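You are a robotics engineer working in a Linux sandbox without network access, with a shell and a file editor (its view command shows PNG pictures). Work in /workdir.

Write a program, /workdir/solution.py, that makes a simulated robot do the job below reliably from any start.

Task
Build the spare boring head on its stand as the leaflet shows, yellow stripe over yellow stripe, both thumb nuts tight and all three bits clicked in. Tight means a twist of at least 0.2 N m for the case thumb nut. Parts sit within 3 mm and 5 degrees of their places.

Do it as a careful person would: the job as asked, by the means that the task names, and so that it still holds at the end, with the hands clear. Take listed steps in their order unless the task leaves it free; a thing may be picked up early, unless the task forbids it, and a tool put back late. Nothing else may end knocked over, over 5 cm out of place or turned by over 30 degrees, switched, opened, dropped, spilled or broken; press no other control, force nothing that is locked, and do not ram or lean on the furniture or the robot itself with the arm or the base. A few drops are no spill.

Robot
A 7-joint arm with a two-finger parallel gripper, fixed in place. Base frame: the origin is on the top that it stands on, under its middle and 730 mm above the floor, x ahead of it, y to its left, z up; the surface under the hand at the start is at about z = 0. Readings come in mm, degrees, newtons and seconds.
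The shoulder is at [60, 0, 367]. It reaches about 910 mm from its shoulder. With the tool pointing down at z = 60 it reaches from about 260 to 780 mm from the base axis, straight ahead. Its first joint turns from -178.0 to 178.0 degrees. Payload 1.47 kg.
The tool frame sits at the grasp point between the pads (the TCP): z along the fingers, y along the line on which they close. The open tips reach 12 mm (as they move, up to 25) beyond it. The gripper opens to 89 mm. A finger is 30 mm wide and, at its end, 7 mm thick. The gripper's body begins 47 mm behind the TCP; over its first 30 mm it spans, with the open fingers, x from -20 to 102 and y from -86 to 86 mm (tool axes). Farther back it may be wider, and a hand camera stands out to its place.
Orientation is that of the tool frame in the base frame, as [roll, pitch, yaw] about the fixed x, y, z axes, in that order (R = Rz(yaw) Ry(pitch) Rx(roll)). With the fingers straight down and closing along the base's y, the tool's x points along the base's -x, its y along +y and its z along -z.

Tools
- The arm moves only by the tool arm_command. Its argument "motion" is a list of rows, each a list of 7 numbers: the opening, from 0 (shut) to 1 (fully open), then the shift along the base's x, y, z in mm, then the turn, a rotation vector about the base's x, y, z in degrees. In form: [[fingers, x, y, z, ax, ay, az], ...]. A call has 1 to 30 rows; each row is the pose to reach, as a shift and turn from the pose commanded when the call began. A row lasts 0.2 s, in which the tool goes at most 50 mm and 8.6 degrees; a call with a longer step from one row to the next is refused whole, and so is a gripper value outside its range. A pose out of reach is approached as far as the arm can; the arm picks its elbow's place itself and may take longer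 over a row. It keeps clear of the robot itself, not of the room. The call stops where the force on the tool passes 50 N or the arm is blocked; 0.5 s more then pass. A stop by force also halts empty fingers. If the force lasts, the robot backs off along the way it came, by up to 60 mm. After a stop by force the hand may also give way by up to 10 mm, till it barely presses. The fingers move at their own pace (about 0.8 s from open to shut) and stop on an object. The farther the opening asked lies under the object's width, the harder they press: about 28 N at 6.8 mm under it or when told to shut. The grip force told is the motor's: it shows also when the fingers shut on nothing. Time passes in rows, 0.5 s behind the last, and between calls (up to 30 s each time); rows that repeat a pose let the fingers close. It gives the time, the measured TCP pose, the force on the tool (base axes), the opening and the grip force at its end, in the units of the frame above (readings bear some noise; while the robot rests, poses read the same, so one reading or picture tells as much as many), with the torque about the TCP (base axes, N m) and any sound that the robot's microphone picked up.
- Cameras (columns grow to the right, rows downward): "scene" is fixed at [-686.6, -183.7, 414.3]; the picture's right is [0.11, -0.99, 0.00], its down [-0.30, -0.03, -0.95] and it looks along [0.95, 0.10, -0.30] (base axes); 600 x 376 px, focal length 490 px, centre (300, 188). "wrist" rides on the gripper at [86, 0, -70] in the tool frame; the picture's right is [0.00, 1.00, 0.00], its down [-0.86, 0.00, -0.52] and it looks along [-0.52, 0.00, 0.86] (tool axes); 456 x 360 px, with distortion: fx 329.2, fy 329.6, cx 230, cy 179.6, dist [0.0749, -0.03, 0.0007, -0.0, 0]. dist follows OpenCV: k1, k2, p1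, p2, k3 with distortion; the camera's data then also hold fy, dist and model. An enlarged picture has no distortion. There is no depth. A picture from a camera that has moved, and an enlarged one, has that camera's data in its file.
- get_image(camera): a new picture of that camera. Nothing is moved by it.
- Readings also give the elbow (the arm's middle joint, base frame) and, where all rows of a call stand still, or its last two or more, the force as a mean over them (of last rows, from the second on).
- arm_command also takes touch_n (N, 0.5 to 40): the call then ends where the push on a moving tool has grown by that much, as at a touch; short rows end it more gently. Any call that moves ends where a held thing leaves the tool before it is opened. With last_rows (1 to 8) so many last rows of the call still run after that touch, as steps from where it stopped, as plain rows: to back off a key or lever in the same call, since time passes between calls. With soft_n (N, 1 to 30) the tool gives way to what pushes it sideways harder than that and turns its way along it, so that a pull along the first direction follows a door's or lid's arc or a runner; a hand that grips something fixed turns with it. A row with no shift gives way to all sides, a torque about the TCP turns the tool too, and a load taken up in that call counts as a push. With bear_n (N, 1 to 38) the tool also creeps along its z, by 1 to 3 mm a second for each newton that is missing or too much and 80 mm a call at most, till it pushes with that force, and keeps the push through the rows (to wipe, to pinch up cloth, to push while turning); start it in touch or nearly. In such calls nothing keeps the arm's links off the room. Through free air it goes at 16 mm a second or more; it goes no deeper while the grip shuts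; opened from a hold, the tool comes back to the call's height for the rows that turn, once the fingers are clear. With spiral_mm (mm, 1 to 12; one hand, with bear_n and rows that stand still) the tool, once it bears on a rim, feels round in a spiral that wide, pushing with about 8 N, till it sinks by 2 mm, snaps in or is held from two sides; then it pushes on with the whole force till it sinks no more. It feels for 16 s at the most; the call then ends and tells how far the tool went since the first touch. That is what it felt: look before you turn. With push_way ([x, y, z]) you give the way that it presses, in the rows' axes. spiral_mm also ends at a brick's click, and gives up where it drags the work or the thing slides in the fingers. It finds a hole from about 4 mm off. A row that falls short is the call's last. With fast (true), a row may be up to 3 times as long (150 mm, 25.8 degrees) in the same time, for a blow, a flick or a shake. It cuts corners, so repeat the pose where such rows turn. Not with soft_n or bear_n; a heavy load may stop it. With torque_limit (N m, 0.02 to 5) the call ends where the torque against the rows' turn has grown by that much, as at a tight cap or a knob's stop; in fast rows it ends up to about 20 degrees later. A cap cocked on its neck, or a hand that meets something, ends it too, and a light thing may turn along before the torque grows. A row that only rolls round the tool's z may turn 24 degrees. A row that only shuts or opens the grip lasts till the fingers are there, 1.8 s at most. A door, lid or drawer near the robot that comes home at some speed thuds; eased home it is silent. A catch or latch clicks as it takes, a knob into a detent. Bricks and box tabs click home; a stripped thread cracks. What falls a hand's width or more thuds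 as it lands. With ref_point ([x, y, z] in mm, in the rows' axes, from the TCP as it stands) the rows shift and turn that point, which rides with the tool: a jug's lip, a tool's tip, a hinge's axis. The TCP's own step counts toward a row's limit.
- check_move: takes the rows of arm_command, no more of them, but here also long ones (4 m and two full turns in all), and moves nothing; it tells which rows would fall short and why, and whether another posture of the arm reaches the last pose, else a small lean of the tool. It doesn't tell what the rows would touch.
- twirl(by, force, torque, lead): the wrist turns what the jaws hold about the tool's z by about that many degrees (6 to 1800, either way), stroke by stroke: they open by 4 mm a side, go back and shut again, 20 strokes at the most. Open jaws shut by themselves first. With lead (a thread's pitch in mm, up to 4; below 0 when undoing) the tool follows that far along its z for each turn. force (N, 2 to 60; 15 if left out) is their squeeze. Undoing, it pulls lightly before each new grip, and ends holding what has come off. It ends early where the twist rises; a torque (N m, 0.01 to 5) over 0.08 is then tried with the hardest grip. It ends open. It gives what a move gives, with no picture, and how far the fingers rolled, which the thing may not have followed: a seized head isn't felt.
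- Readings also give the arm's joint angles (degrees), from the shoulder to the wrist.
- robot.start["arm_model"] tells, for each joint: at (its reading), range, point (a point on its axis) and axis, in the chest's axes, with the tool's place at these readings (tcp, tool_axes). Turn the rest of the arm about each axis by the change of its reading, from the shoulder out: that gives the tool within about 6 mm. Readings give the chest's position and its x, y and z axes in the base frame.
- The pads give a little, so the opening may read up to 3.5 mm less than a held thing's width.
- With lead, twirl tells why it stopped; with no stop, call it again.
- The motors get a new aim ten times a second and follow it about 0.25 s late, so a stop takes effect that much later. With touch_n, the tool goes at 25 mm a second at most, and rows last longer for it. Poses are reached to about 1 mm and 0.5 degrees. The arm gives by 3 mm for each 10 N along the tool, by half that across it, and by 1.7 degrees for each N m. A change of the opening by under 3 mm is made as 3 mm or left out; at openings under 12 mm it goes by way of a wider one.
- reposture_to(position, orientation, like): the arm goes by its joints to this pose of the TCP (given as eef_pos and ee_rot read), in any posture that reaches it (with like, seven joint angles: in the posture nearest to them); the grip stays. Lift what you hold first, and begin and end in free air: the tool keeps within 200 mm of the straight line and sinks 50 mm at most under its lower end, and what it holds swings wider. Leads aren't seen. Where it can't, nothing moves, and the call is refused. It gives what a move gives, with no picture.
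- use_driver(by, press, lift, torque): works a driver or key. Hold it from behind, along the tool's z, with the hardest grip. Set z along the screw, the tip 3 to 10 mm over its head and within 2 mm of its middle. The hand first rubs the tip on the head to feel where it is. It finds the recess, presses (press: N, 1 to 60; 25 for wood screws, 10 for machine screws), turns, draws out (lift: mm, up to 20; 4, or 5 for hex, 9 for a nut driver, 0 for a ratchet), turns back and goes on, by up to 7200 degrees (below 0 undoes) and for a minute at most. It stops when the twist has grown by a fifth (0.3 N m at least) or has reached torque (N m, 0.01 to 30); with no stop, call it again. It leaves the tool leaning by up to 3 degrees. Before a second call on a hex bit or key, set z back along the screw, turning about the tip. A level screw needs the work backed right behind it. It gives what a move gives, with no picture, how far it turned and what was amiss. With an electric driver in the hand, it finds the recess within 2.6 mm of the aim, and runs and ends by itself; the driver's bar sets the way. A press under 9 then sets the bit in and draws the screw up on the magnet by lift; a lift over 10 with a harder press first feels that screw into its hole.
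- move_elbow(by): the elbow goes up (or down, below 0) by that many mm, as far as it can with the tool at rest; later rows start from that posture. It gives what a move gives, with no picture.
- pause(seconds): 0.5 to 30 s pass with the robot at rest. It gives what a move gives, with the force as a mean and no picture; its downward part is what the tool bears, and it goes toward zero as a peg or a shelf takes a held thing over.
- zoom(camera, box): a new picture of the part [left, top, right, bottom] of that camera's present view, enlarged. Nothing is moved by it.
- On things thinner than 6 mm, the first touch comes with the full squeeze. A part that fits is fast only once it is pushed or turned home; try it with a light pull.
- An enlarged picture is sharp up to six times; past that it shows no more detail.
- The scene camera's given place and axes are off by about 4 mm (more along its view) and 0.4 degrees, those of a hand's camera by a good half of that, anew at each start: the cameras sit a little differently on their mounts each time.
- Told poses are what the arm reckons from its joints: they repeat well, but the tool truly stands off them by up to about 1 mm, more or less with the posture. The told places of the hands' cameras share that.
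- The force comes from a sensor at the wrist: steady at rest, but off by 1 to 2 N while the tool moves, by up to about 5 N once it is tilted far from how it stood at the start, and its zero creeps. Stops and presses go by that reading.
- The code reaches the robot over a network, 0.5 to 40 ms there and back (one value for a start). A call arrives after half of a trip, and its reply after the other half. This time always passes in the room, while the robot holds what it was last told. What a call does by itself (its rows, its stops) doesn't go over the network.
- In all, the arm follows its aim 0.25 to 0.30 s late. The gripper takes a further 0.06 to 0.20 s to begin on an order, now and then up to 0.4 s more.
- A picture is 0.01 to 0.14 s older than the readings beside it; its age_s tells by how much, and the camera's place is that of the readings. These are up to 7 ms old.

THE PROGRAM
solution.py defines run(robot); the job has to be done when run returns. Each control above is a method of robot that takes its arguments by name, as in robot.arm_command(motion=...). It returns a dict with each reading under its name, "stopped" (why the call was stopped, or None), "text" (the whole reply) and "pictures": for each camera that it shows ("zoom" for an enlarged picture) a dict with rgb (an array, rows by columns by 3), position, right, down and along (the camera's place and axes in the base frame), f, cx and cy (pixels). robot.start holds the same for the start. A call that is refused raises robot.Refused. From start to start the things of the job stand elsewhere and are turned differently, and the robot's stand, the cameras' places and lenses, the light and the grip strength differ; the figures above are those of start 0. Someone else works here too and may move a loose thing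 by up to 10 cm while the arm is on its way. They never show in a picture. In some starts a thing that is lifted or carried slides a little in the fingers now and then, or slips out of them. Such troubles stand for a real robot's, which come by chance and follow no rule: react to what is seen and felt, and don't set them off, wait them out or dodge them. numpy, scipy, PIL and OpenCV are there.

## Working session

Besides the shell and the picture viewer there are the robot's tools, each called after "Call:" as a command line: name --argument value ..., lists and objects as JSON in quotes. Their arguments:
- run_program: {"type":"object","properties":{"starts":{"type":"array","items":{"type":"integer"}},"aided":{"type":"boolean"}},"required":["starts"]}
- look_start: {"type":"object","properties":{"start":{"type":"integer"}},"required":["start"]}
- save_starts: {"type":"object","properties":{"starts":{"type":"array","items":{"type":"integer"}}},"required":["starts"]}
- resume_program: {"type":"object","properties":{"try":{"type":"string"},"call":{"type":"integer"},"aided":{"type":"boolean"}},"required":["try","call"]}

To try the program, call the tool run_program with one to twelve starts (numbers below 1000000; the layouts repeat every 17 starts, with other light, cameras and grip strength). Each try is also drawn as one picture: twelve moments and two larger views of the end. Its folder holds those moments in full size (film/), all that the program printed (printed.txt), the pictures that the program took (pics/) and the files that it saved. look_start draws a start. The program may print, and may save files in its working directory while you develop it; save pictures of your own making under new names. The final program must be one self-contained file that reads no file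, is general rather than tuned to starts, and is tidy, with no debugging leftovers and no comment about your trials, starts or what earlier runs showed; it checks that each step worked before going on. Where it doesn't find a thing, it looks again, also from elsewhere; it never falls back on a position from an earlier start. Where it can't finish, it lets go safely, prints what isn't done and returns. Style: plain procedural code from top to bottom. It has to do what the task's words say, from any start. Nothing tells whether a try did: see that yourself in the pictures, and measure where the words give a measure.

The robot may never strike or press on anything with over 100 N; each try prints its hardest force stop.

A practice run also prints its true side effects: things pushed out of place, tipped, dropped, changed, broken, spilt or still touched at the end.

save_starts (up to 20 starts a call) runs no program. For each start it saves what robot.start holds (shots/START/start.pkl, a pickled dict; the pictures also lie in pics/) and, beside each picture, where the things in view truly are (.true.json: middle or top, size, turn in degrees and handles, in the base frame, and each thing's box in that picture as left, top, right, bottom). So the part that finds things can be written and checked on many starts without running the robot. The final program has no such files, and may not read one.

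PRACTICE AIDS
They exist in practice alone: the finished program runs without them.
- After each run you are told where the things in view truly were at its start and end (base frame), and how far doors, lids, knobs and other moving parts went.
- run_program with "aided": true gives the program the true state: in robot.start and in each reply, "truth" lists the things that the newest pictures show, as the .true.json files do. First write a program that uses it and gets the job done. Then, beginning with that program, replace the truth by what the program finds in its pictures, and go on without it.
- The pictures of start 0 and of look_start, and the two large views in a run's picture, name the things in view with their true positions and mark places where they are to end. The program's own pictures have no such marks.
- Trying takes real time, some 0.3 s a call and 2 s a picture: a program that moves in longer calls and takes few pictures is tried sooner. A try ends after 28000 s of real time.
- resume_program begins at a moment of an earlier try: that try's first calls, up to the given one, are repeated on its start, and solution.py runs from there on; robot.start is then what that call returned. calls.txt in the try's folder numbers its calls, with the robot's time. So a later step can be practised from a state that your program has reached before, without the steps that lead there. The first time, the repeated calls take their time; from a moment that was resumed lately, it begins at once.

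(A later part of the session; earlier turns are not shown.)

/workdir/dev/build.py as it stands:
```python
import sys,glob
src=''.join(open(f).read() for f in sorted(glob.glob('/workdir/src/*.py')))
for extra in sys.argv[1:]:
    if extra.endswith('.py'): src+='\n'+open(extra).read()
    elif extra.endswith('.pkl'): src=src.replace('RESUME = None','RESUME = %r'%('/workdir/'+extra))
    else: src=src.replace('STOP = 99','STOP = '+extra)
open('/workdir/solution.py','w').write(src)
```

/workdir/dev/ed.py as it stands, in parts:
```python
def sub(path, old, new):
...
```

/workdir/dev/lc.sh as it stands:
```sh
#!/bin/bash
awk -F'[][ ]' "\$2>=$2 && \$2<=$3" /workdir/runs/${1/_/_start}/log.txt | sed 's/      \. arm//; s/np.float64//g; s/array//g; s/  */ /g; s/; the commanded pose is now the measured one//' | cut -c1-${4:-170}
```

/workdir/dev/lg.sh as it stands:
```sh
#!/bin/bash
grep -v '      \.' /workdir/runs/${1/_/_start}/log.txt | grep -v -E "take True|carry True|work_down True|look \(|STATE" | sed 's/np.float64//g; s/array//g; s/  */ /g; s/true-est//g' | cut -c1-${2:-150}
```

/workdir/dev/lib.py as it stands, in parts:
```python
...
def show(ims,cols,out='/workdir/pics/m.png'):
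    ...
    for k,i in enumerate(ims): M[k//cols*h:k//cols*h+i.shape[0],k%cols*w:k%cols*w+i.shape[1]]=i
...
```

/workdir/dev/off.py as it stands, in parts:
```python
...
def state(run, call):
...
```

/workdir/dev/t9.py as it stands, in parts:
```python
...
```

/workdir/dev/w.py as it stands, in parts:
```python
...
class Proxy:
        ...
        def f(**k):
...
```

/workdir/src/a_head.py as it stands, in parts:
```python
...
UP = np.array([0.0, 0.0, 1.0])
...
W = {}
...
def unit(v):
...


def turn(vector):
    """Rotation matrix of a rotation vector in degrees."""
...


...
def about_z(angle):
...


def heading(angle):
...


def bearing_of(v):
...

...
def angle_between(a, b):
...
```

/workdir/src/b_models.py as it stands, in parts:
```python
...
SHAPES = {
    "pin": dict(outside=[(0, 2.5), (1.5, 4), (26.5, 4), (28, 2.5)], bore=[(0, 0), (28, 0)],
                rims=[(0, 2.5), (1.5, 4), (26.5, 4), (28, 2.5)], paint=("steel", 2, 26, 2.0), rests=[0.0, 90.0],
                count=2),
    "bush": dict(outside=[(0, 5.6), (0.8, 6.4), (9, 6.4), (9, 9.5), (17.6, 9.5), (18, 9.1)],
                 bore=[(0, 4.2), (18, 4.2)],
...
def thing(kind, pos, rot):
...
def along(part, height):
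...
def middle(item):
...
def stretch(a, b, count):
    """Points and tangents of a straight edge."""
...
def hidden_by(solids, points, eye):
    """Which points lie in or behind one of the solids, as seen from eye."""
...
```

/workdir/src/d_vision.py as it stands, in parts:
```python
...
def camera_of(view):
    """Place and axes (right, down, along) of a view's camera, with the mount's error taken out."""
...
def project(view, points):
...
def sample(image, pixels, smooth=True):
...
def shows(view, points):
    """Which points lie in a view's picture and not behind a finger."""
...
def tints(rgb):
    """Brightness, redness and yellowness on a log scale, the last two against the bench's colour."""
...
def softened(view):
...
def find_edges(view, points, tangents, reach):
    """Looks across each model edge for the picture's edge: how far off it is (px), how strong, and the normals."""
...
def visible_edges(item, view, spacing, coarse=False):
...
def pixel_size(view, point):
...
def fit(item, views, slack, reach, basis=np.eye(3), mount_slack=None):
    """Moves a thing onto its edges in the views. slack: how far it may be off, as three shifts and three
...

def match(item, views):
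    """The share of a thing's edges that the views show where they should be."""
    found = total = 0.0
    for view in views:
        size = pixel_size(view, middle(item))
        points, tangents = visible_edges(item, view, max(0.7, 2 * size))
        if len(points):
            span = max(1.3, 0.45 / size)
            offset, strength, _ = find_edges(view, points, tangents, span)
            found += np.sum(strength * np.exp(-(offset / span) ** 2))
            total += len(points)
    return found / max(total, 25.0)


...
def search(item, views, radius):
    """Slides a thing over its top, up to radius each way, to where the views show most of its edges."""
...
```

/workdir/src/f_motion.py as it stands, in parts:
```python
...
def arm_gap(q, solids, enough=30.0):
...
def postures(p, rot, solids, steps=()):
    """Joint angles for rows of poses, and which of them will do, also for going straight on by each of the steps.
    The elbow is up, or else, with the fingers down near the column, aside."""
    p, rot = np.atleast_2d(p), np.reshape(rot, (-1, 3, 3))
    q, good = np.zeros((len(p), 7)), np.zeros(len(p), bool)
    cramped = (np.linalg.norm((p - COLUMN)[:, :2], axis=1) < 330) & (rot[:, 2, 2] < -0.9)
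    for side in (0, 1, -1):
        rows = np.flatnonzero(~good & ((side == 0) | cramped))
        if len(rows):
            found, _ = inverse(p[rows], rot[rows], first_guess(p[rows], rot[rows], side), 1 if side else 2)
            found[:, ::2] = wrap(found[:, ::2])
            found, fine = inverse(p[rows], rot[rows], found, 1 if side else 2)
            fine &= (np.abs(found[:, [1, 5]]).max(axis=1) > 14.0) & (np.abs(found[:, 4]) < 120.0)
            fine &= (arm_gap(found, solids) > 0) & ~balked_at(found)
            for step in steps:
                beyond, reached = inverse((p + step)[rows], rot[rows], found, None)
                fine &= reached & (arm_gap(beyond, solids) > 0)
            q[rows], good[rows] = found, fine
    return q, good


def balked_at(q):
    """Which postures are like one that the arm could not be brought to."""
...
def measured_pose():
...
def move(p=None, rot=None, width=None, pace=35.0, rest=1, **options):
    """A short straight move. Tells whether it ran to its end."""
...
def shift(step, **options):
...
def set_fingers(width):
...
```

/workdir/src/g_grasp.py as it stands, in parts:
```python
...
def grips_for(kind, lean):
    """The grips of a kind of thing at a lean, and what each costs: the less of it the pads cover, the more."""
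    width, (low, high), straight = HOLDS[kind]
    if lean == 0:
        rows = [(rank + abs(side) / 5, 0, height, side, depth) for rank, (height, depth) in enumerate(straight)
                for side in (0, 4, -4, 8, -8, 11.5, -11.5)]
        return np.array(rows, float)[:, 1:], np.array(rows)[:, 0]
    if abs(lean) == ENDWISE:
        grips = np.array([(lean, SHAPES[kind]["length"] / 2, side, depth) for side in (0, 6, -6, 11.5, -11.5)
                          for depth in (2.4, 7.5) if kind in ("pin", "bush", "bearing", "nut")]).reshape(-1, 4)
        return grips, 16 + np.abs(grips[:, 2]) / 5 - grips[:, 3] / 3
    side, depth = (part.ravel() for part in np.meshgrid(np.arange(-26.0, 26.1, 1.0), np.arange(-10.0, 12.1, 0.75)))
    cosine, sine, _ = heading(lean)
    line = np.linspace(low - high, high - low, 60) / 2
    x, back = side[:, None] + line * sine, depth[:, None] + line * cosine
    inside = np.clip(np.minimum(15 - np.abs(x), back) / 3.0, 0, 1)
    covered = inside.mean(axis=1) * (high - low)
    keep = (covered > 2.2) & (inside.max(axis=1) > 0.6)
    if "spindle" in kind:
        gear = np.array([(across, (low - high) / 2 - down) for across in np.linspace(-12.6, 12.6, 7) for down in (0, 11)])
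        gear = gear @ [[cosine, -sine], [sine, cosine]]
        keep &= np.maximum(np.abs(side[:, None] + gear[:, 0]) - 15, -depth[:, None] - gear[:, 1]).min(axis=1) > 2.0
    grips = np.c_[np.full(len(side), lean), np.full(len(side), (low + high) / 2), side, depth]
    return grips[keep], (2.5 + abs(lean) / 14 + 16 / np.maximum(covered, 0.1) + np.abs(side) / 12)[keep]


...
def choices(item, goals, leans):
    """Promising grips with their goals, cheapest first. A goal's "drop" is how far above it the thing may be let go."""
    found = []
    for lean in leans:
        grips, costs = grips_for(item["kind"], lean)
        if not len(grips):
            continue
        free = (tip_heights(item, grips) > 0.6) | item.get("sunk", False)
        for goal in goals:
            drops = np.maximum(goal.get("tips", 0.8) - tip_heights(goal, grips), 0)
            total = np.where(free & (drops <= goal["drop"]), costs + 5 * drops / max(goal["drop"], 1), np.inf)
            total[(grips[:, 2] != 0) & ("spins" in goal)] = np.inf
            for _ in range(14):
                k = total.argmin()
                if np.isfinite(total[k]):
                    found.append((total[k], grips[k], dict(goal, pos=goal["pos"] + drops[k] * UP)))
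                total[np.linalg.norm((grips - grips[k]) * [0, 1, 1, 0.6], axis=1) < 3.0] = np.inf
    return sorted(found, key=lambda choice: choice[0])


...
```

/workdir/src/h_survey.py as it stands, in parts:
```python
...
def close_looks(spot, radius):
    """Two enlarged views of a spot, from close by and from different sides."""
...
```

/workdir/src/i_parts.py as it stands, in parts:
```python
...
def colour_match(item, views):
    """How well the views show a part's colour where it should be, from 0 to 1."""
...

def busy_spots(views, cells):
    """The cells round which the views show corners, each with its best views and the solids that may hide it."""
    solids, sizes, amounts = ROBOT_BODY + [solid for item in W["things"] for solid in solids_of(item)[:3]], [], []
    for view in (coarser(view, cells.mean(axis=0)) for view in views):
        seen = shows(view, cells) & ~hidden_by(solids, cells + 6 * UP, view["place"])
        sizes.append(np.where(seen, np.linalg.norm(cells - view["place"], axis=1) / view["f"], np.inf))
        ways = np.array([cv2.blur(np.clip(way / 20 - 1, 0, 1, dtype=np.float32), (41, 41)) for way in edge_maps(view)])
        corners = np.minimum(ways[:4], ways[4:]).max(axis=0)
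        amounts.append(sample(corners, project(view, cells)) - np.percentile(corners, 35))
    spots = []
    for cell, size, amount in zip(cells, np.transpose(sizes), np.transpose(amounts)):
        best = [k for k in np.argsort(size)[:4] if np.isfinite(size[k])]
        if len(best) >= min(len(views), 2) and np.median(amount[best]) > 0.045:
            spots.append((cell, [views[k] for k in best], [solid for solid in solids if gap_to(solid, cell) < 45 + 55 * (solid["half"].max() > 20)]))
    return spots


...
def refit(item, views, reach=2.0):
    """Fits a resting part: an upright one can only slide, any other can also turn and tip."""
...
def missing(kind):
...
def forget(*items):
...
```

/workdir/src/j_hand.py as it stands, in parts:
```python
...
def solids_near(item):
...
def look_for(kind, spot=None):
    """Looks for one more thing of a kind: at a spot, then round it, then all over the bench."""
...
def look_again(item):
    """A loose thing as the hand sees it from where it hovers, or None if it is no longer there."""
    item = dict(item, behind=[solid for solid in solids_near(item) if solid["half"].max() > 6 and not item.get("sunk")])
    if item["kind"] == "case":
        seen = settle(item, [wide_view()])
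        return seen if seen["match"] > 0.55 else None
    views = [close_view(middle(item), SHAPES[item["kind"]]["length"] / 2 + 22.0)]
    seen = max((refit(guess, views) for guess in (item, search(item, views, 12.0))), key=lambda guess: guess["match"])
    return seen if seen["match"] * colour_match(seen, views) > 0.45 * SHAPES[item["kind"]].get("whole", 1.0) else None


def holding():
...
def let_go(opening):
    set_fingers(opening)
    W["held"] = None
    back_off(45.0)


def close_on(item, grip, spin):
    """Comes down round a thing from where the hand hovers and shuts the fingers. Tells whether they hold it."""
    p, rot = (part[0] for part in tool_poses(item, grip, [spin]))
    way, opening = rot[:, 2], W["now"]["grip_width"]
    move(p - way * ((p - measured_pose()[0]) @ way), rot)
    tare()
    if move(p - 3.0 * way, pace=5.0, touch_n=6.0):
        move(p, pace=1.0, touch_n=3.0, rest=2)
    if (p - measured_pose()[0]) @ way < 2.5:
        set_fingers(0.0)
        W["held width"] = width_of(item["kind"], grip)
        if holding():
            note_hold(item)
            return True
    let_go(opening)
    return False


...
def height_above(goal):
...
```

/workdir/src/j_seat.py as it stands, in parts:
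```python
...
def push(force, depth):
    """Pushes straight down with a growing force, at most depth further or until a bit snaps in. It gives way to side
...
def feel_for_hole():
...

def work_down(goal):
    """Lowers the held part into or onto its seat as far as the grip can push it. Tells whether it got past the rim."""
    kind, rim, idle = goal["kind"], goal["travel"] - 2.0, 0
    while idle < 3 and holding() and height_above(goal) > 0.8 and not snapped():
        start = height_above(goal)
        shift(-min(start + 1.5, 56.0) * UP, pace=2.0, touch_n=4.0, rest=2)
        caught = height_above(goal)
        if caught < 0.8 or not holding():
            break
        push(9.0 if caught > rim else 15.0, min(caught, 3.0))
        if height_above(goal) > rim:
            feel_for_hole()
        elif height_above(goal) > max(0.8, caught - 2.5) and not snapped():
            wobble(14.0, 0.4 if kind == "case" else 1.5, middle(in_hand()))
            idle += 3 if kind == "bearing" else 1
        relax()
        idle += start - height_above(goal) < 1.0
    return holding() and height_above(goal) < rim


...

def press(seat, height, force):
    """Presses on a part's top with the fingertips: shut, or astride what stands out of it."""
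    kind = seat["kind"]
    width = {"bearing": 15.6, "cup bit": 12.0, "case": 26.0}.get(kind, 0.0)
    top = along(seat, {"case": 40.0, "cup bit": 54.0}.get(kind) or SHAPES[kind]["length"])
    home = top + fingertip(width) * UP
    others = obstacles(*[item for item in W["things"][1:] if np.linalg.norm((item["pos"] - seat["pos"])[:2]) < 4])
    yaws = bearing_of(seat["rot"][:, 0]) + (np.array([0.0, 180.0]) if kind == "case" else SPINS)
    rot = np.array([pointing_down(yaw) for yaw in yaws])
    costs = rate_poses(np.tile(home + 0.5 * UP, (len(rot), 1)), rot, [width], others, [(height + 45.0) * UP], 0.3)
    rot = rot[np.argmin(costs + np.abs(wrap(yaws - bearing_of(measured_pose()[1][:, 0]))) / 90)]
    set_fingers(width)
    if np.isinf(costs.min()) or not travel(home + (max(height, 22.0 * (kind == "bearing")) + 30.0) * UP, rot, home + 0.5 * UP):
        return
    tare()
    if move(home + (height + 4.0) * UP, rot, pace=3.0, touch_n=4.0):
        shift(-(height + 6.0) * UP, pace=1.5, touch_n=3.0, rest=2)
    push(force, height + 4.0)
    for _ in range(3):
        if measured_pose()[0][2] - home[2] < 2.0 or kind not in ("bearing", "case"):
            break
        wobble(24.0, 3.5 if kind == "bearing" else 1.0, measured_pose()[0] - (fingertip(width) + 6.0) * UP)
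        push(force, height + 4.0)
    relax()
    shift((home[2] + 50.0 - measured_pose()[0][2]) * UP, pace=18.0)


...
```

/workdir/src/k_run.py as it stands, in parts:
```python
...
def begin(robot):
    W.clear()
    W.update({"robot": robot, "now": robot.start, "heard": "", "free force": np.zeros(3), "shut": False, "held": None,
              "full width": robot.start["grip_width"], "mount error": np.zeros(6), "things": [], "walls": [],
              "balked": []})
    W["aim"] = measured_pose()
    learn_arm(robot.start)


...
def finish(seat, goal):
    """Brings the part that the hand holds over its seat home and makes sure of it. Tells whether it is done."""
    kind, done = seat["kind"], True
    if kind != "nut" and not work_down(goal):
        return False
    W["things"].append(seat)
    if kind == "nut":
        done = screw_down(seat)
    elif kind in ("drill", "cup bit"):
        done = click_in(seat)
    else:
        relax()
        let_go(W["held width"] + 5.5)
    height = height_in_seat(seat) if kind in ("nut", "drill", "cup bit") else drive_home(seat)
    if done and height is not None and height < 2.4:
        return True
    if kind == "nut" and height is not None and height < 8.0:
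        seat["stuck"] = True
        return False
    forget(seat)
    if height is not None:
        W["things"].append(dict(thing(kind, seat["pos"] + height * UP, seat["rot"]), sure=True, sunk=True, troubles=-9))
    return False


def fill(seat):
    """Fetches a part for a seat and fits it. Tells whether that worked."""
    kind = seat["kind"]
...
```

```bash
cd /workdir && dev/lc.sh 042_0 262 300 200; grep -n -E "plan \('pin'" runs/04[01]*/log.txt | grep -v " 0, array" | cut -c1-200
```

```text
[262 276s] [25.6, -481.7, 71.8] F [0.1 0. 0.1] Mz 0.0 w 36.0
[262 278s] plan ('pin', ([ 18.6, -473.2, 4. ]), 90, ([-35. , 14. , -7. , -5.5]), True, (19.7))
[263 278s] [25.6, -481.7, 71.6] F [0.1 0.1 0.1] Mz 0.0 w 18.0
[264 280s] . rep [78.4, -423.1, 355.3] F [0.5 1.2 0.2] Mz 0.07 w 18.0 q [-70 -19 4 145 -66 58 114] dq 1
[265 284s] . rep [78.5, -423.3, 66.9] F [0.4 1.1 0.4] Mz 0.07 w 18.0 q [ -68 31 1 139 -100 54 167] dq 1
[266 285s] look ((0.82), ([ 0.5, -1.5, 0.1]), 'true-est [-0.1 0.7 -0.1] tilt 90 vs 91.0')
[267 285s] [79.4, -423.9, 65.8] F [0.6 1.4 0.6] Mz 0.08 w 18.0
[268 286s] {'touch_n': 6.0} [37.2, -459.2, 28.8] F [-0.1 -0.1 -0.2] Mz 0.08 w 18.0
[269 290s] {'touch_n': 3.0} [35.2, -460.7, 27.0] F [-0.2 -0.3 0.1] Mz 0.07 w 18.0
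[270 292s] [35.2, -460.7, 26.9] F [-0.1 -0.2 0. ] Mz 0.06 w 8.0
[271 293s] [35.3, -460.7, 48.6] F [0.3 0.1 0. ] Mz 0.06 w 8.0
[272 294s] [35.0, -461.3, 76.4] F [ 0.2 -0.2 -0.1] Mz 0.04 w 8.0
[272 296s] take True
[273 296s] REFUSED reposture_to it found no way there; nothing moved
[274 296s] . rep [160.9, -348.6, 161.5] F [0.3 0. 0.2] Mz 0.08 w 8.0 q [-50 11 1 144 -62 60 73] dq 2
[275 298s] . rep [232.4, -134.7, 195.5] F [ 0.2 -0.8 -0.4] Mz 0.02 w 8.0 q [-25 -10 3 153 -17 70 -19] dq 1
[276 301s] . rep [231.8, -135.5, 120.6] F [ 0.2 -0.5 0.2] Mz 0.05 w 8.0 q [-25 4 2 154 -21 55 -13] dq 2
[277 302s] hold True 0.76 1 fit-nom [-0. -0. -0.2] 0.1 NOM true-est [ 0.2 -0.5 0.3] tilt 179 vs 0.1 NOW true-est [ 0.2 -0.5 0.3] tilt 179 vs 0.1
[278 302s] [232.4, -134.5, 112.7] F [ 0. -0.9 -0.1] Mz 0.01 w 8.0
[279 303s] {'touch_n': 5.0} [232.3, -135.4, 93.7] F [ 0.2 0. -0.1] Mz 0.0 w 8.0
[279 305s] carry True
[280 305s] {'touch_n': 4.0} [232.2, -135.1, 85.6] F [ 0. -0.1 0.2] Mz 0.0 w 8.0
[280 307s] work_down True
[281 307s] [232.3, -135.1, 85.6] F [0. 0. 0.1] Mz 0.01 w 13.6
[282 308s] [258.1, -132.1, 122.2] F [-0.1 0. -0.2] Mz 0.01 w 13.6
[283 309s] height -0.1 0.91 SEAT true-est [-0.4 -0.6 42. ] tilt 179 vs 0.0
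[283 309s] FILLED pin
[283 309s] STATE 2 bush real 387
[283 309s] plan ('bush', ([468.5, 279.4, 8.9]), 0, ([ 0. , 15.5, 0. , 4.5]), True, (6.0))
[284 309s] [258.0, -132.1, 122.0] F [ 0. 0. -0.1] Mz 0.01 w 28.4
[285 312s] . rep [257.9, -131.9, 195.8] F [ 0.5 0.2 -0.5] Mz 0.02 w 28.4 q [-23 -6 4 148 -16 70 -18] dq 1
[286 313s] . rep [468.6, 280.0, 105.4] F [-0.5 -0.5 -0.5] Mz -0.02 w 28.4 q [ 34 26 0 123 0 31 117] dq 0
[287 316s] look ((0.89), ([-0.3, 0.5, -0.1]), 'true-est [-0.2 0.1 0.2] tilt 0 vs 0.0')
[288 316s] [468.6, 279.7, 105.5] F [-0.5 -0.4 -0.5] Mz -0.02 w 28.4
[289 317s] {'touch_n': 6.0} [468.5, 280.2, 38.6] F [-0.2 -0.3 -0.1] Mz 0.0 w 28.4
[290 321s] {'touch_n': 3.0} [468.4, 280.4, 35.4] F [ 0.1 -0.1 0.2] Mz 0.0 w 28.4
[291 322s] [468.4, 280.4, 35.5] F [-0.1 -0.2 0.2] Mz 0.0 w 18.4
[292 324s] [468.0, 280.0, 58.2] F [-0.1 -0.2 -0.5] Mz -0.01 w 18.4
[293 325s] [468.0, 280.1, 85.7] F [ 0.4 0.4 -0.4] Mz -0.01 w 18.4
[293 326s] take True
[294 326s] . rep [254.8, -113.9, 121.6] F [ 0.2 -0.4 -0.1] Mz -0.01 w 18.4 q [ 30 -66 -85 171 -81 67 -2] dq 4
[295 330s] hold True 0.8 1 fit-nom [ 0.1 0. -0.1] 0.9 NOM true-est [212.8 393.7 -85.9] tilt 0 vs 0.1 NOW true-est [212.8 393.7 -85.9] tilt 0 vs 0.1
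[296 330s] [254.8, -113.7, 113.7] F [-0.2 0.2 0.1] Mz -0.01 w 18.4
[297 331s] {'touch_n': 5.0} [254.9, -113.7, 94.7] F [-0.1 -0.3 -0.3] Mz 0.0 w 18.4
[297 333s] carry True
[298 333s] {'touch_n': 4.0} [255.6, -113.8, 89.3] F [ 0.9 -0.5 -2.6] Mz 0.0 w 18.4 touch
[299 334s] [254.7, -114.1, 88.9] F [ 1.3 -1.3 4.9] Mz -0.01 w 18.4
[300 336s] [254.6, -113.5, 87.5] F [ 0.7 -1.1 8.5] Mz 0.0 w 18.4
runs/041_start0/log.txt:144:[265 319s]  plan ('pin', array([ 292.5, -219.7,    3.4]), 90, array([-90. ,  14. ,   0. ,   2.8]), False, np.float64(12.8))
runs/041_start0/log.txt:166:[284 351s]  plan ('pin', array([465.,   0.,   4.]), 90, array([-30. ,  14. ,  -8. ,  -5.5]), True, np.float64(18.1))
runs/041_start0/log.txt:170:[285 352s]  plan ('pin', array([465.,   0.,   4.]), 90, array([-30. ,  14. ,  -8. ,  -5.5]), True, np.float64(18.1))
runs/041_start0/log.txt:179:[291 360s]  plan ('pin', array([465.,   0.,   4.]), 90, array([50., 14.,  5., -4.]), False, np.float64(19.7))
```

```bash
cd /workdir && dev/lg.sh 041_0 150 | sed -n 5,22p; dev/lg.sh 042_0 150 | grep -A7 "side spindle', (\[.*9[78]," | head -24; dev/lc.sh 042_0 462 474 170;  dev/lc.sh 042_0 926 945 170
```

```text
[91 57s] calibrate True
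[178 150s] inspect True
[184 155s] inspect True
[190 162s] inspect True
[198 176s] inspect True
[205 188s] inspect True
[212 200s] inspect True
[218 223s] inspect True
[223 242s] inspect True
[223 242s] BENCH [ 0.4 -1.8 3.8 -0. 0.1 0.1] stand [ 253.3 -111.7 0. ] 44.89 0.78 None 16 [('sid', (0.58)), ('dri', (0.57)), ('pin', (0.57)), ('cup', 
[223 242s] plan ('pin', ([215.2, 78. , 14. ]), 0, ([-10. , 14. , 13. , -4.8]), True, (13.1))
[235 266s] hold True 0.72 1 fit-nom [ 0.1 0. -1. ] 0.0 NOM  [ 0. 0.2 -0.9] tilt 0 vs 0.0 NOW  [ 0. 0.2 -0.9] tilt 0 vs 0.0
[241 281s] wobbled to 43.0
[246 286s] height -0.4 0.76 SEAT  [-0.2 -0.1 0. ] tilt 0 vs 0.0
[246 286s] FILLED pin
[246 286s] plan ('nut', ([ 282.6, -203.6, 9. ]), 0, ([ 0. , 15. , 0. , 4.5]), False, (4.6))
[259 310s] hold True 0.74 5 fit-nom [ 0. -0.8 -3.7] 3.0 NOM  [ 0. -0.9 -3.1] tilt 2 vs 0.1 NOW  [-0. -0.5 0.6] tilt 2 vs 3.1
[265 319s] plan ('pin', ([ 292.5, -219.7, 3.4]), 90, ([-90. , 14. , 0. , 2.8]), False, (12.8))
[421 516s] plan ('side spindle', ([403.9, 291.9, 10.9]), 97, ([-95. , 41.5, 2. , 4.2]), False, (16.6))
[434 548s] hold True 0.7 1 fit-nom [ 0.1 0. -1.4] 0.4 NOM  [ 0. -0.1 0.4] tilt 98 vs 97.5 NOW  [-0.1 -0.1 1.6] tilt 98 vs 97.0
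[440 557s] plan ('side spindle', ([637.8, -50.6, 11.9]), 98, ([-50. , 41.5, 4. , -7. ]), True, (16.5))
[444 563s] look None
[450 570s] inspect True
[450 570s] look_for True
[450 570s] take False
[450 570s] plan ('side spindle', ([636.3, -60.6, 10.5]), 100, ([-40. , 41.5, -4. , -7.8]), True, (20.2))
[462 592s] REFUSED reposture_to it found no way there; nothing moved
[463 592s] REFUSED reposture_to it found no way there; nothing moved
[462 592s] REFUSED reposture_to it found no way there; nothing moved
[463 592s] REFUSED reposture_to it found no way there; nothing moved
[464 592s] . rep [601.0, -142.3, 379.9] F [ 0. -0.1 0. ] Mz 0.19 w 14.8 q [ 2 -6 -12 137 40 -2 -25] dq 4
[465 594s] . rep [524.7, -241.5, 404.5] F [-0.2 0.4 -0.2] Mz 0.11 w 14.8 q [-23 -13 -7 132 27 27 -8] dq 1
[466 596s] . rep [167.7, -311.0, 450.3] F [1.7 0.4 0.6] Mz 0.01 w 14.8 q [-71 -29 0 124 0 85 26] dq 0
[467 598s] . rep [219.9, -145.7, 159.8] F [ 0.6 -0.3 0. ] Mz 0.03 w 14.8 q [-68 -11 -4 164 38 58 26] dq 3
[468 601s] hold True 0.7 5 fit-nom [1.9 2.4 1. ] 3.7 NOM true-est [ 0.6 -0.3 1. ] tilt 3 vs 0.3 NOW true-est [-0.2 -1.2 0.1] tilt 3 vs 3.5
[469 601s] [220.3, -144.9, 151.5] F [0.9 0. 0.2] Mz 0.03 w 14.8
[470 602s] {'touch_n': 5.0} [220.0, -145.2, 132.9] F [ 0. -0.2 0.2] Mz 0.04 w 14.8
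[470 604s] carry True
[471 604s] {'touch_n': 4.0} [220.2, -144.5, 127.3] F [0.2 0.1 0.1] Mz 0.04 w 14.4 touch
[472 605s] [219.5, -144.4, 125.3] F [2. 0.9 0.3] Mz 0.0 w 14.4
[473 606s] [219.5, -144.4, 123.0] F [ 0.5 -0.1 -0.1] Mz 0.04 w 14.4
[474 608s] {'touch_n': 4.0} [219.8, -144.2, 114.5] F [ 0.1 -0.5 0.2] Mz 0.04 w 14.4
[474 610s] work_down True
[926 1266s] . rep [243.6, -253.4, 188.5] F [ 0.5 -0.3 -0.4] Mz -0.02 w 34.8 q [-40 -4 9 151 -45 58 57] dq 11
[927 1269s] . rep [259.4, -109.8, 235.6] F [ 0.1 -0.3 -1.2] Mz 0.0 w 34.8 q [-12 -35 -1 164 -20 64 -47] dq 1
[928 1272s] . rep [259.4, -109.9, 206.0] F [ 0.1 -0.6 -0.8] Mz 0.0 w 34.8 q [-13 -31 -1 166 -21 57 -45] dq 1
[929 1273s] hold True 0.62 1 fit-nom [ 0.6 0.6 -0.6] 1.7 NOM true-est [0.7 1.1 0.8] tilt 2 vs 0.2 NOW true-est [0.7 1.1 0.8] tilt 2 vs 0.2
[930 1273s] [259.0, -109.9, 197.4] F [-0. -0.8 -1. ] Mz -0.01 w 34.8
[931 1274s] {'touch_n': 5.0} [259.4, -110.0, 178.8] F [0.1 0.3 0.2] Mz 0.0 w 34.8
[931 1276s] carry True
[932 1276s] {'touch_n': 4.0} [259.8, -110.1, 174.1] F [-0.2 0.1 1.1] Mz -0.02 w 34.8 touch
[933 1277s] [259.2, -109.2, 174.2] F [-1.3 -0.5 6.4] Mz 0.0 w 34.8
[934 1278s] [259.3, -109.4, 174.2] F [-1.7 0.5 9.3] Mz 0.0 w 34.8
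[935 1279s] {'bear_n': 9.0, 'spiral_mm': 4.0} [257.7, -111.1, 156.1] F [0.1 0.6 1.2] Mz 0.01 w 34.8 the tool went since the first touch: [-1.7, -1.4, -18.2] heard: snap s
[936 1284s] [258.3, -110.7, 156.7] F [-0.9 0.5 -2.9] Mz 0.01 w 34.8
[937 1286s] [258.1, -110.7, 156.7] F [-0.1 0.5 -2.8] Mz -0.01 w 34.8
[938 1287s] [258.0, -110.8, 156.2] F [-0.2 0.4 -0.9] Mz 0.0 w 34.8
[938 1288s] work_down True
[939 1288s] [257.8, -110.3, 156.2] F [0.1 0.4 0.8] Mz 0.0 w 40.4
[940 1289s] [267.5, -98.9, 198.6] F [0.1 0.4 1. ] Mz 0.0 w 40.4
[940 1291s] click_in True
[942 1291s] [267.5, -99.0, 198.5] F [-0.2 0.5 1. ] Mz 0.01 w 88.8
[943 1292s] . rep [318.2, -97.1, 240.9] F [0.1 0. 0.9] Mz -0.02 w 88.8 q [-14 -21 -1 151 -9 63 -25] dq 1
[945 1294s] . rep [287.8, -170.6, 240.5] F [ 0.2 -0.4 0.4] Mz -0.01 w 88.8 q [-40 -18 -1 148 5 64 16] dq 1
```

```bash
cd /workdir && dev/lc.sh 041_0 237 243 130; for f in runs/0[34]*/log.txt; do awk -v f=$f '/STATE/{k=$5} /wobbled/{ if (k=="pin") print f, $0}' $f; done | head
```

```text
[237 268s] {'touch_n': 5.0} [294.0, -91.6, 104.8] F [ 0.1 -0.5 -0.2] Mz 0.0 w 8.0
[237 269s] carry True
[238 269s] {'touch_n': 4.0} [294.5, -91.7, 90.8] F [-0.7 -0.5 1. ] Mz -0.01 w 8.0 touch
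[239 272s] [294.4, -91.7, 90.8] F [-1.7 0.9 9.5] Mz 0.01 w 8.0
[240 273s] [294.4, -91.6, 90.7] F [-2.6 -0.1 17. ] Mz 0.01 w 8.0
[241 274s] {'bear_n': 14.0} [294.1, -91.4, 88.7] F [-0.1 -1. 10. ] Mz -0.01 w 8.0
[241 281s] wobbled to 43.0
[242 281s] [293.5, -91.4, 89.7] F [ 2.2 1. -0.5] Mz -0.01 w 8.0
[243 282s] [293.6, -91.3, 89.7] F [0.8 0.1 0. ] Mz -0.01 w 8.0
[243 283s] work_down True
runs/031_start27/log.txt [206 206s]     wobbled to 42.6
runs/031_start27/log.txt [275 302s]     wobbled to 45.3
runs/031_start27/log.txt [276 308s]     wobbled to 42.6
runs/038_start1/log.txt [207 206s]     wobbled to 46.2
runs/038_start1/log.txt [218 224s]     wobbled to 43.9
runs/040_start4/log.txt [215 199s]     wobbled to 45.9
runs/040_start4/log.txt [222 212s]     wobbled to 42.9
runs/041_start0/log.txt [241 281s]     wobbled to 43.0
runs/041_start5/log.txt [205 226s]     wobbled to 43.5
```

```bash
cd /workdir && cp -r src bak/src_042b && python3 - <<'E'
exec(open('dev/ed.py').read())
# A: pins
sub('src/d_vision.py','''def match(item, views):
    """The share of a thing's edges that the views show where they should be."""
    found = total = 0.0
    for view in views:
        size = pixel_size(view, middle(item))
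        points, tangents = visible_edges(item, view, max(0.7, 2 * size))
        if len(points):
            span = max(1.3, 0.45 / size)
            offset, strength, _ = find_edges(view, points, tangents, span)
            found += np.sum(strength * np.exp(-(offset / span) ** 2))
            total += len(points)
    return found / max(total, 25.0)
''','''def edge_hits(item, view):
    """The points of a thing's edges in a view, their normals in the picture, and how well it shows each."""
    size = pixel_size(view, middle(item))
    points, tangents = visible_edges(item, view, max(0.7, 2 * size))
    if not len(points):
        return points, np.zeros((0, 2)), np.zeros(0)
    span = max(1.3, 0.45 / size)
    offset, strength, normals = find_edges(view, points, tangents, span)
    return points, normals, strength * np.exp(-(offset / span) ** 2)


def match(item, views):
    """The share of a thing's edges that the views show where they should be."""
    hits = [hit for view in views for hit in edge_hits(item, view)[2].tolist()]
    return sum(hits) / max(len(hits), 25)
''')
sub('src/i_parts.py','''def busy_spots(views, cells):''','''def pin_match(pin, views):
    """From 0 to 1, how well the views show what tells a pin from print and from the edges of other things: it is
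    plain along its length, and unless it stands, both its flanks and both its ends show."""
    changes, found, total = [], np.full(4, 1.5), np.full(4, 3.0)
    for view in views:
        eye = camera_of(view)[0]
        facing = bearing_of((eye - pin["pos"]) @ pin["rot"])
        lines = [stretch(4 * heading(facing + a) + 3 * UP, 4 * heading(facing + a) + 24 * UP, 12)[0] for a in (-35, 0, 35)]
        lines = pin["pos"] + np.array(lines) @ pin["rot"].T
        seen = shows(view, lines) & ~hidden_by(pin.get("behind", []), lines, eye)
        changes += list(np.abs(np.diff(tints(sample(softened(view), project(view, lines)))[0]))[seen[:, 1:] & seen[:, :-1]])
        points, normals, hits = edge_hits(pin, view)
        way = unit(project(view, middle(pin)) - project(view, pin["pos"]))
        offsets = project(view, points) - project(view, middle(pin))
        sides = np.where(np.abs(normals @ way) > 0.7, offsets @ way > 0, 2 + (offsets @ [way[1], -way[0]] > 0))
        found, total = found + np.bincount(sides, hits, 4), total + np.bincount(sides, minlength=4)
    plain = np.clip((0.11 - sum(changes) / max(len(changes), 1)) / 0.05, 0, 1)
    return plain * (1.0 if abs(pin["rot"][2, 2]) > 0.999 else min((found / total).min() / 0.42, 1.0))


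def likeness(item, views):
    """How much a fitted part looks like its kind, apart from its edges, from 0 to 1."""
    return colour_match(item, views) * (pin_match(item, views) if item["kind"] == "pin" else 1.0)


def busy_spots(views, cells):''')
sub('src/i_parts.py','''    found = []
    for score, item, views in sorted(((item["match"] * colour_match(item, views), item, views) for item, views in rough),
                                     key=lambda triple: triple[1]["odd"] - triple[0]):
        near = [np.linalg.norm(middle(item) - middle(other)) < 12 for other in found]
        if score > 0.14 and sum(near) < 4 and len(found) < 8 + 4 * missing(kind):
            item = refit(item, views)
            score = (item["match"] + 1.3 * search(item, views, 1.5)["match"]) / 2 / SHAPES[kind].get("whole", 1.0)
            found.append(dict(item, match=score * colour_match(item, views) - item["odd"]))
    return found
''','''    found = []
    for score, item, views in sorted(((item["match"] * colour_match(item, views), item, views) for item, views in rough),
                                     key=lambda triple: triple[1]["odd"] - triple[0]):
        near = [np.linalg.norm(middle(item) - middle(other)) < 12 for other in found]
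        if score > 0.14 and sum(near) < 4 and len(found) < (20 if kind == "pin" else 8) + 4 * missing(kind):
            item = refit(item, views)
            score = (item["match"] + 1.3 * search(item, views, 1.5)["match"]) / 2 / SHAPES[kind].get("whole", 1.0)
            let_downs = sum(np.linalg.norm(middle(item) - spot) < 15 for spot in W["tried in vain"])
            found.append(dict(item, match=score * likeness(item, views) - item["odd"] - 0.07 * min(let_downs, 2)))
    return found
''')
sub('src/k_run.py','''"balked": []})''','''"balked": [], "tried in vain": []})''')
sub('src/j_hand.py','''    seen = max((refit(guess, views) for guess in (item, search(item, views, 12.0))), key=lambda guess: guess["match"])
    return seen if seen["match"] * colour_match(seen, views) > 0.45 * SHAPES[item["kind"]].get("whole", 1.0) else None
''','''    centre, yaws = middle(item), [0] if abs(item["rot"][2, 2]) > 0.999 else [0, 6, -6, 12, -12, 20, -20]
    turned = [dict(item, pos=centre + about_z(yaw) @ (item["pos"] - centre), rot=about_z(yaw) @ item["rot"]) for yaw in yaws]
    fits = [refit(guess, views) for guess in [item] + [search(guess, views, 12.0) for guess in turned]]
    scores = [guess["match"] * likeness(guess, views) for guess in fits]
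    return fits[np.argmax(scores)] if max(scores) > 0.45 * SHAPES[item["kind"]].get("whole", 1.0) else None
''')
sub('src/j_hand.py','''        W["held"] = None
    look_for(item["kind"], spot)
    return False
''','''        W["held"] = None
    else:
        W["tried in vain"].append(spot)
    look_for(item["kind"], spot)
    return False
''')
# touch the top under a thin part
sub('src/j_hand.py','''    if (p - measured_pose()[0]) @ way < 2.5:
        set_fingers(0.0)''','''    if (p - measured_pose()[0]) @ way < 2.5:
        if item["kind"] in ("pin", "drill") and abs(item["rot"][2, 2]) < 0.1:
            shift(-2.2 * UP, pace=0.5, touch_n=2.5, rest=2)
        set_fingers(0.0)''')
sub('src/j_hand.py','''    """Comes down round a thing from where the hand hovers and shuts the fingers. Tells whether they hold it."""''','''    """Comes down round a thing from where the hand hovers and shuts the fingers, for a thin one that lies flat as low
    as they go. Tells whether they hold it."""''')
# C
sub('src/g_grasp.py','''for side in (0, 4, -4, 8, -8, 11.5, -11.5)]''','''for side in (0, 4, -4, 8, -8, 11, -11)]''')
sub('src/g_grasp.py','''for side in (0, 6, -6, 11.5, -11.5)
                          for depth in (2.4, 7.5)''','''for side in (0, 4, -4, 8, -8)
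                          for depth in (3.0, 7.5)''')
sub('src/g_grasp.py','''    return grips[keep], (2.5 + abs(lean) / 14 + 16 / np.maximum(covered, 0.1) + np.abs(side) / 12)[keep]''','''    slight = 16 / np.maximum(covered, 0.1) + 10 * (1 - inside.max(axis=1))
    return grips[keep], (2.5 + abs(lean) / 14 + slight + np.abs(side) / 12)[keep]''')
# G
sub('src/f_motion.py','''            fine &= (arm_gap(found, solids) > 0) & ~balked_at(found)''','''            fine &= (arm_gap(found, solids) > 0) & ~balked_at(found) & ((found[:, 3] < 170.0) | (found[:, 5] > 0))''')
# D
sub('src/j_seat.py','''def work_down(goal):
    """Lowers the held part into or onto its seat as far as the grip can push it. Tells whether it got past the rim."""
    kind, rim, idle = goal["kind"], goal["travel"] - 2.0, 0
''','''def dab_for_hole(goal, rim):
    """Sets the held part down lightly at points all round until it sinks. Sliding would tip it in a slanting grip."""
    start = measured_pose()[0] + 4.0 * UP
    for step in [radius * heading(angle) for radius, apart in ((2.0, 60), (3.8, 30)) for angle in range(0, 360, apart)] + [None]:
        move(np.r_[W["aim"][0][:2], start[2]], rest=0)
        move(start if step is None else start + step)
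        shift(-9.0 * UP, pace=1.0, touch_n=3.0, rest=2)
        if height_above(goal) > rim:
            push(6.0, 3.0)
        if height_above(goal) < rim or not holding():
            break


def work_down(goal):
    """Lowers the held part into or onto its seat as far as the grip can push it. Tells whether it got past the rim."""
    slanting = angle_between(W["aim"][1][:, 2], -UP) > 8.0 and goal["kind"] != "case"
    kind, rim, idle = goal["kind"], goal["travel"] - (3.3 if slanting else 2.0), 0
''')
sub('src/j_seat.py','''        push(9.0 if caught > rim else 15.0, min(caught, 3.0))
        if height_above(goal) > rim:
            feel_for_hole()
''','''        push(15.0 if caught < rim else 7.0 if slanting else 9.0, min(caught, 3.0))
        if height_above(goal) > rim and slanting:
            dab_for_hole(goal, rim)
            idle += 1
        elif height_above(goal) > rim:
            feel_for_hole()
''')
# E
sub('src/j_seat.py','''def press(seat, height, force):''','''def askew_in(seat):
    """The part that stands askew in the mouth of a seat, or None."""
    kind, mouth = seat["kind"], along(seat, seat["travel"] - 3.0)
    views = close_looks(mouth + SHAPES[kind]["length"] / 2 * UP, SHAPES[kind]["length"] / 2 + 22.0)
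    guesses = [dict(thing(kind, mouth, about_z(yaw) @ turn([0.0, tilt, 0.0])), behind=solids_near(seat))
               for tilt in (6, 12, 18, 25, 32) for yaw in range(0, 360, 15)]
    guesses.sort(key=lambda guess: -match(guess, views))
    fits = [fit(guess, views, (2, 2, 2, 4, 4, 0), 2.0) for guess in guesses[:6]]
    scores = [guess["match"] * likeness(guess, views) for guess in fits]
    return fits[np.argmax(scores)] if max(scores) > 0.5 else None


def press(seat, height, force):''')
sub('src/k_run.py','''    forget(seat)
    if height is not None:
        W["things"].append(dict(thing(kind, seat["pos"] + height * UP, seat["rot"]), sure=True, sunk=True, troubles=-9))
    return False
''','''    forget(seat)
    part = thing(kind, along(seat, height), seat["rot"]) if height is not None else kind in SHAPES and askew_in(seat)
    if part:
        W["things"].append(dict(part, sure=True, sunk=True, troubles=-9))
    else:
        look_for(kind, along(seat, seat["travel"]))
    return False
''')
E
grep -n "def solids_near" -A3 src/j_hand.py; cat > dev/t15.py <<'E'
exec(open('/workdir/dev/off.py').read())
state('042_start12',202) if 0 else None
import os; print([f for f in os.listdir('/workdir/runs/042_start12') if f.startswith('state')])
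E
python3 dev/t15.py; (python3 dev/t9.py 0 1 2 4 5 6 9 12 > /tmp/a.txt &  python3 dev/t9.py 3 7 8 10 11 13 14 15 16 > /tmp/b.txt; wait); cat /tmp/a.txt /tmp/b.txt | cut -c1-330
```

```text
9:def solids_near(item):
10-    return [solid for solid in obstacles(item)[:-1] if gap_to(solid, middle(item)) < 110]
11-
12-
['state_202.pkl']
0 179 33 s [('pin', 0.47), ('dri', 0.56), ('bea', 0.57)] [('FALSE', 'bearing', [349.0, -169.0, 6.0], 180, 0.57)] [('MISS', 'bearing', [348.0, -170.0, 6.0], 0)] []
1 232 30 s [('pin', 0.49), ('dri', 0.49), ('cup', 0.52)] [('FALSE', 'bearing', [483.0, -185.0, 6.0], 180, 0.53), ('FALSE', 'bearing', [381.0, -177.0, 6.0], 180, 0.52)] [('MISS', 'bearing', [483.0, -184.0, 6.0], 0), ('MISS', 'bearing', [381.0, -177.0, 6.0], 0)] []
2 153 21 s [('pin', 0.46), ('bea', 0.51), ('pin', 0.52)] [] [] []
4 153 17 s [('sid', 0.63), ('cup', 0.65), ('dri', 0.67)] [] [] []
5 173 28 s [('cup', 0.53), ('bus', 0.55), ('sid', 0.63)] [] [] []
6 253 22 s [('pin', 0.53), ('dri', 0.57), ('bea', 0.59)] [('FALSE', 'drill', [195.0, 13.0, 34.0], 0, 0.62)] [] []
9 236 63 s [('sid', 0.56), ('bea', 0.57), ('sid', 0.58)] [] [] []
12 210 42 s [('pin', 0.47), ('dri', 0.56), ('dri', 0.58)] [] [] []
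3 258 24 s [('sid', 0.6), ('dri', 0.64), ('dri', 0.66)] [] [] []
7 250 23 s [('sid', 0.61), ('sid', 0.61), ('pin', 0.62)] [] [] []
8 235 24 s [('cup', 0.57), ('sid', 0.61), ('dri', 0.61)] [('FALSE', 'drill', [333.0, -51.0, 34.0], 0, 0.61)] [] []
10 213 43 s [('bus', 0.53), ('cup', 0.55), ('bea', 0.57)] [('FALSE', 'bush', [479.0, -315.0, 19.0], 19, 0.53)] [('MISS', 'bush', [476.0, -317.0, 19.0], 0)] []
11 134 17 s [('cup', 0.59), ('sid', 0.67), ('sid', 0.67)] [] [] []
13 244 32 s [('sid', 0.62), ('cup', 0.63), ('pin', 0.64)] [] [] []
14 174 19 s [('cup', 0.46), ('bea', 0.56), ('bea', 0.56)] [] [] []
15 271 23 s [('cup', 0.52), ('dri', 0.64), ('bea', 0.65)] [] [] []
16 252 22 s [('cup', 0.53), ('bea', 0.53), ('sid', 0.56)] [('FALSE', 'bearing', [370.0, 170.0, 6.0], 180, 0.59), ('FALSE', 'bearing', [369.0, 330.0, 6.0], 180, 0.53)] [('MISS', 'bearing', [368.0, 329.0, 6.0], 0), ('MISS', 'bearing', [369.0, 169.0, 6.0], 0)] []
```

```bash
cd /workdir && python3 dev/build.py dev/w.py
```

```text
(no output)
```

Call:
run_program --starts '[12,9,6,8]' --aided true

```text
start 12: the program ran to its end; ended at 1860 s after 1246 calls; force stops 0; side effects: none; picture: runs/043_start12/film.png
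truly, at the start (base frame, mm): bronze bush middle [285.0, 733.0, 9.0], turned -112.0 degrees; side spindle middle [377.0, 487.0, 30.0], turned -59.0 degrees; needle bearing middle [172.0, 199.0, 6.0], turned -24.0 degrees; drive spindle middle [373.0, 695.0, 34.0], turned 84.0 degrees; needle bearing middle [193.0, 140.0, 6.0], turned 67.0 degrees; bronze bush middle [163.0, 722.0, 9.0], turned 175.0 degrees; side spindle middle [105.0, 710.0, 30.0], turned 87.0 degrees; needle bearing middle [373.0, 229.0, 6.0], turned 131.0 degrees; case thumb nut middle [409.0, 434.0, 9.0], turned -148.0 degrees; case thumb nut middle [210.0, 540.0, 9.0], turned -172.0 degrees; dowel drill middle [292.0, 241.0, 34.0], turned 176.0 degrees; hinge cup bit middle [402.0, 285.0, 12.0], turned -78.0 degrees; dowel drill middle [288.0, 187.0, 34.0], turned 176.0 degrees; bit holder middle [288.0, 187.0, 11.0], turned -94.0 degrees; leaflet middle [565.0, 338.0, 133.0], turned -85.0 degrees
truly, at the end (base frame, mm): bronze bush middle [285.0, 733.0, 9.0], turned -112.0 degrees; side spindle middle [377.0, 487.0, 30.0], turned -59.0 degrees; needle bearing middle [172.0, 199.0, 6.0], turned -24.0 degrees; drive spindle middle [373.0, 695.0, 34.0], turned 84.0 degrees; needle bearing middle [193.0, 140.0, 6.0], turned 67.0 degrees; bronze bush middle [163.0, 722.0, 9.0], turned 175.0 degrees; side spindle middle [105.0, 710.0, 30.0], turned 87.0 degrees; needle bearing middle [373.0, 229.0, 6.0], turned 131.0 degrees; gear case middle [60.0, 265.0, 20.0], turned -93.0 degrees; case thumb nut middle [409.0, 434.0, 9.0], turned -148.0 degrees; dowel drill middle [292.0, 241.0, 34.0], turned 176.0 degrees; hinge cup bit middle [402.0, 285.0, 12.0], turned -78.0 degrees; dowel drill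 middle [288.0, 187.0, 34.0], turned 176.0 degrees; bit holder middle [288.0, 187.0, 11.0], turned -94.0 degrees; spindle holder middle [108.0, 555.0, 14.0], turned -96.0 degrees
Not done: pin, pin, bush, bush, bush, drive spindle, side spindle, side spindle, bearing, bearing, bearing, case, nut, nut, drill, drill, cup bit

start 9: the program ran to its end; ended at 1387 s after 1039 calls; force stops 0; side effects: none; picture: runs/043_start9/film.png
truly, at the start (base frame, mm): bronze bush middle [530.0, 122.0, 9.0], turned 86.0 degrees; side spindle middle [349.0, -104.0, 28.0], turned 34.0 degrees; needle bearing middle [234.0, -269.0, 6.0], turned 23.0 degrees; bronze bush middle [408.0, 243.0, 9.0], turned -160.0 degrees; drive spindle middle [415.0, -78.0, 34.0], turned 27.0 degrees; bronze bush middle [207.0, 78.0, 10.0], turned 123.0 degrees; side spindle middle [513.0, 11.0, 30.0], turned 27.0 degrees; needle bearing middle [207.0, -326.0, 6.0], turned -137.0 degrees; gear case middle [-26.0, -220.0, 20.0], turned -125.0 degrees; case thumb nut middle [243.0, 143.0, 9.0], turned -177.0 degrees; case thumb nut middle [420.0, 330.0, 9.0], turned -168.0 degrees; hinge cup bit middle [-25.0, -409.0, 12.0], turned -150.0 degrees; spindle holder middle [383.0, 83.0, 14.0], turned -135.0 degrees
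truly, at the end (base frame, mm): side spindle middle [234.0, -126.0, 80.0], turned -48.0 degrees; drive spindle middle [255.0, -113.0, 75.0], turned 13.0 degrees; side spindle middle [268.0, -93.0, 80.0], turned 90.0 degrees; gear case middle [254.0, -111.0, 76.0], turned -135.0 degrees; case thumb nut middle [205.0, -160.0, 105.0], turned 109.0 degrees; case thumb nut middle [301.0, -64.0, 105.0], turned -67.0 degrees; dowel drill middle [234.0, -126.0, 120.0], turned -131.0 degrees; hinge cup bit middle [255.0, -113.0, 120.0], turned 44.0 degrees; dowel drill middle [268.0, -93.0, 120.0], turned -163.0 degrees; leaflet middle [412.0, -324.0, 133.0], turned -131.0 degrees; bit holder middle [106.0, -328.0, 11.0], turned -131.0 degrees; spindle holder middle [383.0, 83.0, 14.0], turned -135.0 degrees
The boring head is built.

start 6: the program ran to its end; ended at 1813 s after 1401 calls; force stops 1, the hardest at 50 N; side effects: none; picture: runs/043_start6/film.png
truly, at the start (base frame, mm): bronze bush middle [692.0, -271.0, 9.0], turned -167.0 degrees; side spindle middle [403.0, -287.0, 30.0], turned 168.0 degrees; needle bearing middle [196.0, -113.0, 6.0], turned 57.0 degrees; bronze bush middle [339.0, -176.0, 9.0], turned -22.0 degrees; drive spindle middle [527.0, -282.0, 34.0], turned 10.0 degrees; needle bearing middle [207.0, 173.0, 6.0], turned -19.0 degrees; bronze bush middle [465.0, -242.0, 9.0], turned -63.0 degrees; side spindle middle [595.0, -239.0, 30.0], turned -124.0 degrees; needle bearing middle [228.0, 235.0, 6.0], turned -155.0 degrees; dowel pin middle [325.0, -218.0, 14.0], turned 120.0 degrees; dowel pin middle [501.0, -393.0, 14.0], turned 159.0 degrees; gear case middle [403.0, 132.0, 20.0], turned 96.0 degrees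; case thumb nut middle [469.0, -314.0, 9.0], turned 7.0 degrees; case thumb nut middle [718.0, -285.0, 9.0], turned 7.0 degrees; dowel drill middle [234.0, -26.0, 34.0], turned 45.0 degrees; hinge cup bit middle [280.0, 43.0, 12.0], turned -94.0 degrees
truly, at the end (base frame, mm): side spindle middle [402.0, -127.0, 80.0], turned 175.0 degrees; drive spindle middle [381.0, -114.0, 75.0], turned 20.0 degrees; side spindle middle [368.0, -93.0, 80.0], turned -156.0 degrees; gear case middle [383.0, -112.0, 76.0], turned 135.0 degrees; case thumb nut middle [431.0, -160.0, 105.0], turned 11.0 degrees; case thumb nut middle [335.0, -64.0, 105.0], turned 92.0 degrees; dowel drill middle [368.0, -93.0, 120.0], turned -19.0 degrees; hinge cup bit middle [381.0, -114.0, 120.0], turned -47.0 degrees; dowel drill middle [402.0, -127.0, 120.0], turned 31.0 degrees; spindle holder middle [614.0, -134.0, 14.0], turned 117.0 degrees; bit holder middle [196.0, 12.0, 11.0], turned 135.0 degrees; leaflet middle [223.0, -364.0, 133.0], turned 132.0 degrees
Not done: cup bit

start 8: the program ran to its end; ended at 1513 s after 1144 calls; force stops 0; side effects: none; picture: runs/043_start8/film.png
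truly, at the start (base frame, mm): bronze bush middle [730.0, 340.0, 9.0], turned -101.0 degrees; side spindle middle [573.0, 436.0, 30.0], turned 50.0 degrees; needle bearing middle [573.0, 63.0, 6.0], turned 74.0 degrees; bronze bush middle [692.0, 123.0, 9.0], turned 78.0 degrees; drive spindle middle [542.0, 477.0, 34.0], turned -102.0 degrees; needle bearing middle [422.0, -128.0, 6.0], turned -17.0 degrees; bronze bush middle [605.0, 182.0, 9.0], turned 126.0 degrees; side spindle middle [519.0, 320.0, 30.0], turned 174.0 degrees; needle bearing middle [195.0, -100.0, 6.0], turned -63.0 degrees; dowel pin middle [614.0, 77.0, 14.0], turned -53.0 degrees; dowel pin middle [631.0, 434.0, 14.0], turned -61.0 degrees; gear case middle [218.0, 136.0, 20.0], turned -167.0 degrees; case thumb nut middle [674.0, 236.0, 9.0], turned 97.0 degrees; case thumb nut middle [630.0, 137.0, 9.0], turned 166.0 degrees; hinge cup bit middle [216.0, -25.0, 12.0], turned -134.0 degrees; spindle holder middle [614.0, 313.0, 14.0], turned -135.0 degrees
truly, at the end (base frame, mm): side spindle middle [481.0, 119.0, 80.0], turned 75.0 degrees; drive spindle middle [468.0, 98.0, 75.0], turned -131.0 degrees; side spindle middle [446.0, 85.0, 80.0], turned 168.0 degrees; gear case middle [466.0, 101.0, 76.0], turned -135.0 degrees; case thumb nut middle [417.0, 52.0, 105.0], turned 174.0 degrees; case thumb nut middle [513.0, 148.0, 105.0], turned -115.0 degrees; dowel drill middle [446.0, 85.0, 120.0], turned 155.0 degrees; hinge cup bit middle [468.0, 98.0, 120.0], turned 91.0 degrees; dowel drill middle [481.0, 119.0, 120.0], turned 124.0 degrees; spindle holder middle [611.0, 310.0, 14.0], turned -136.0 degrees; bit holder middle [332.0, -51.0, 11.0], turned -131.0 degrees; leaflet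 middle [633.0, -153.0, 133.0], turned -134.0 degrees
The boring head is built.
```

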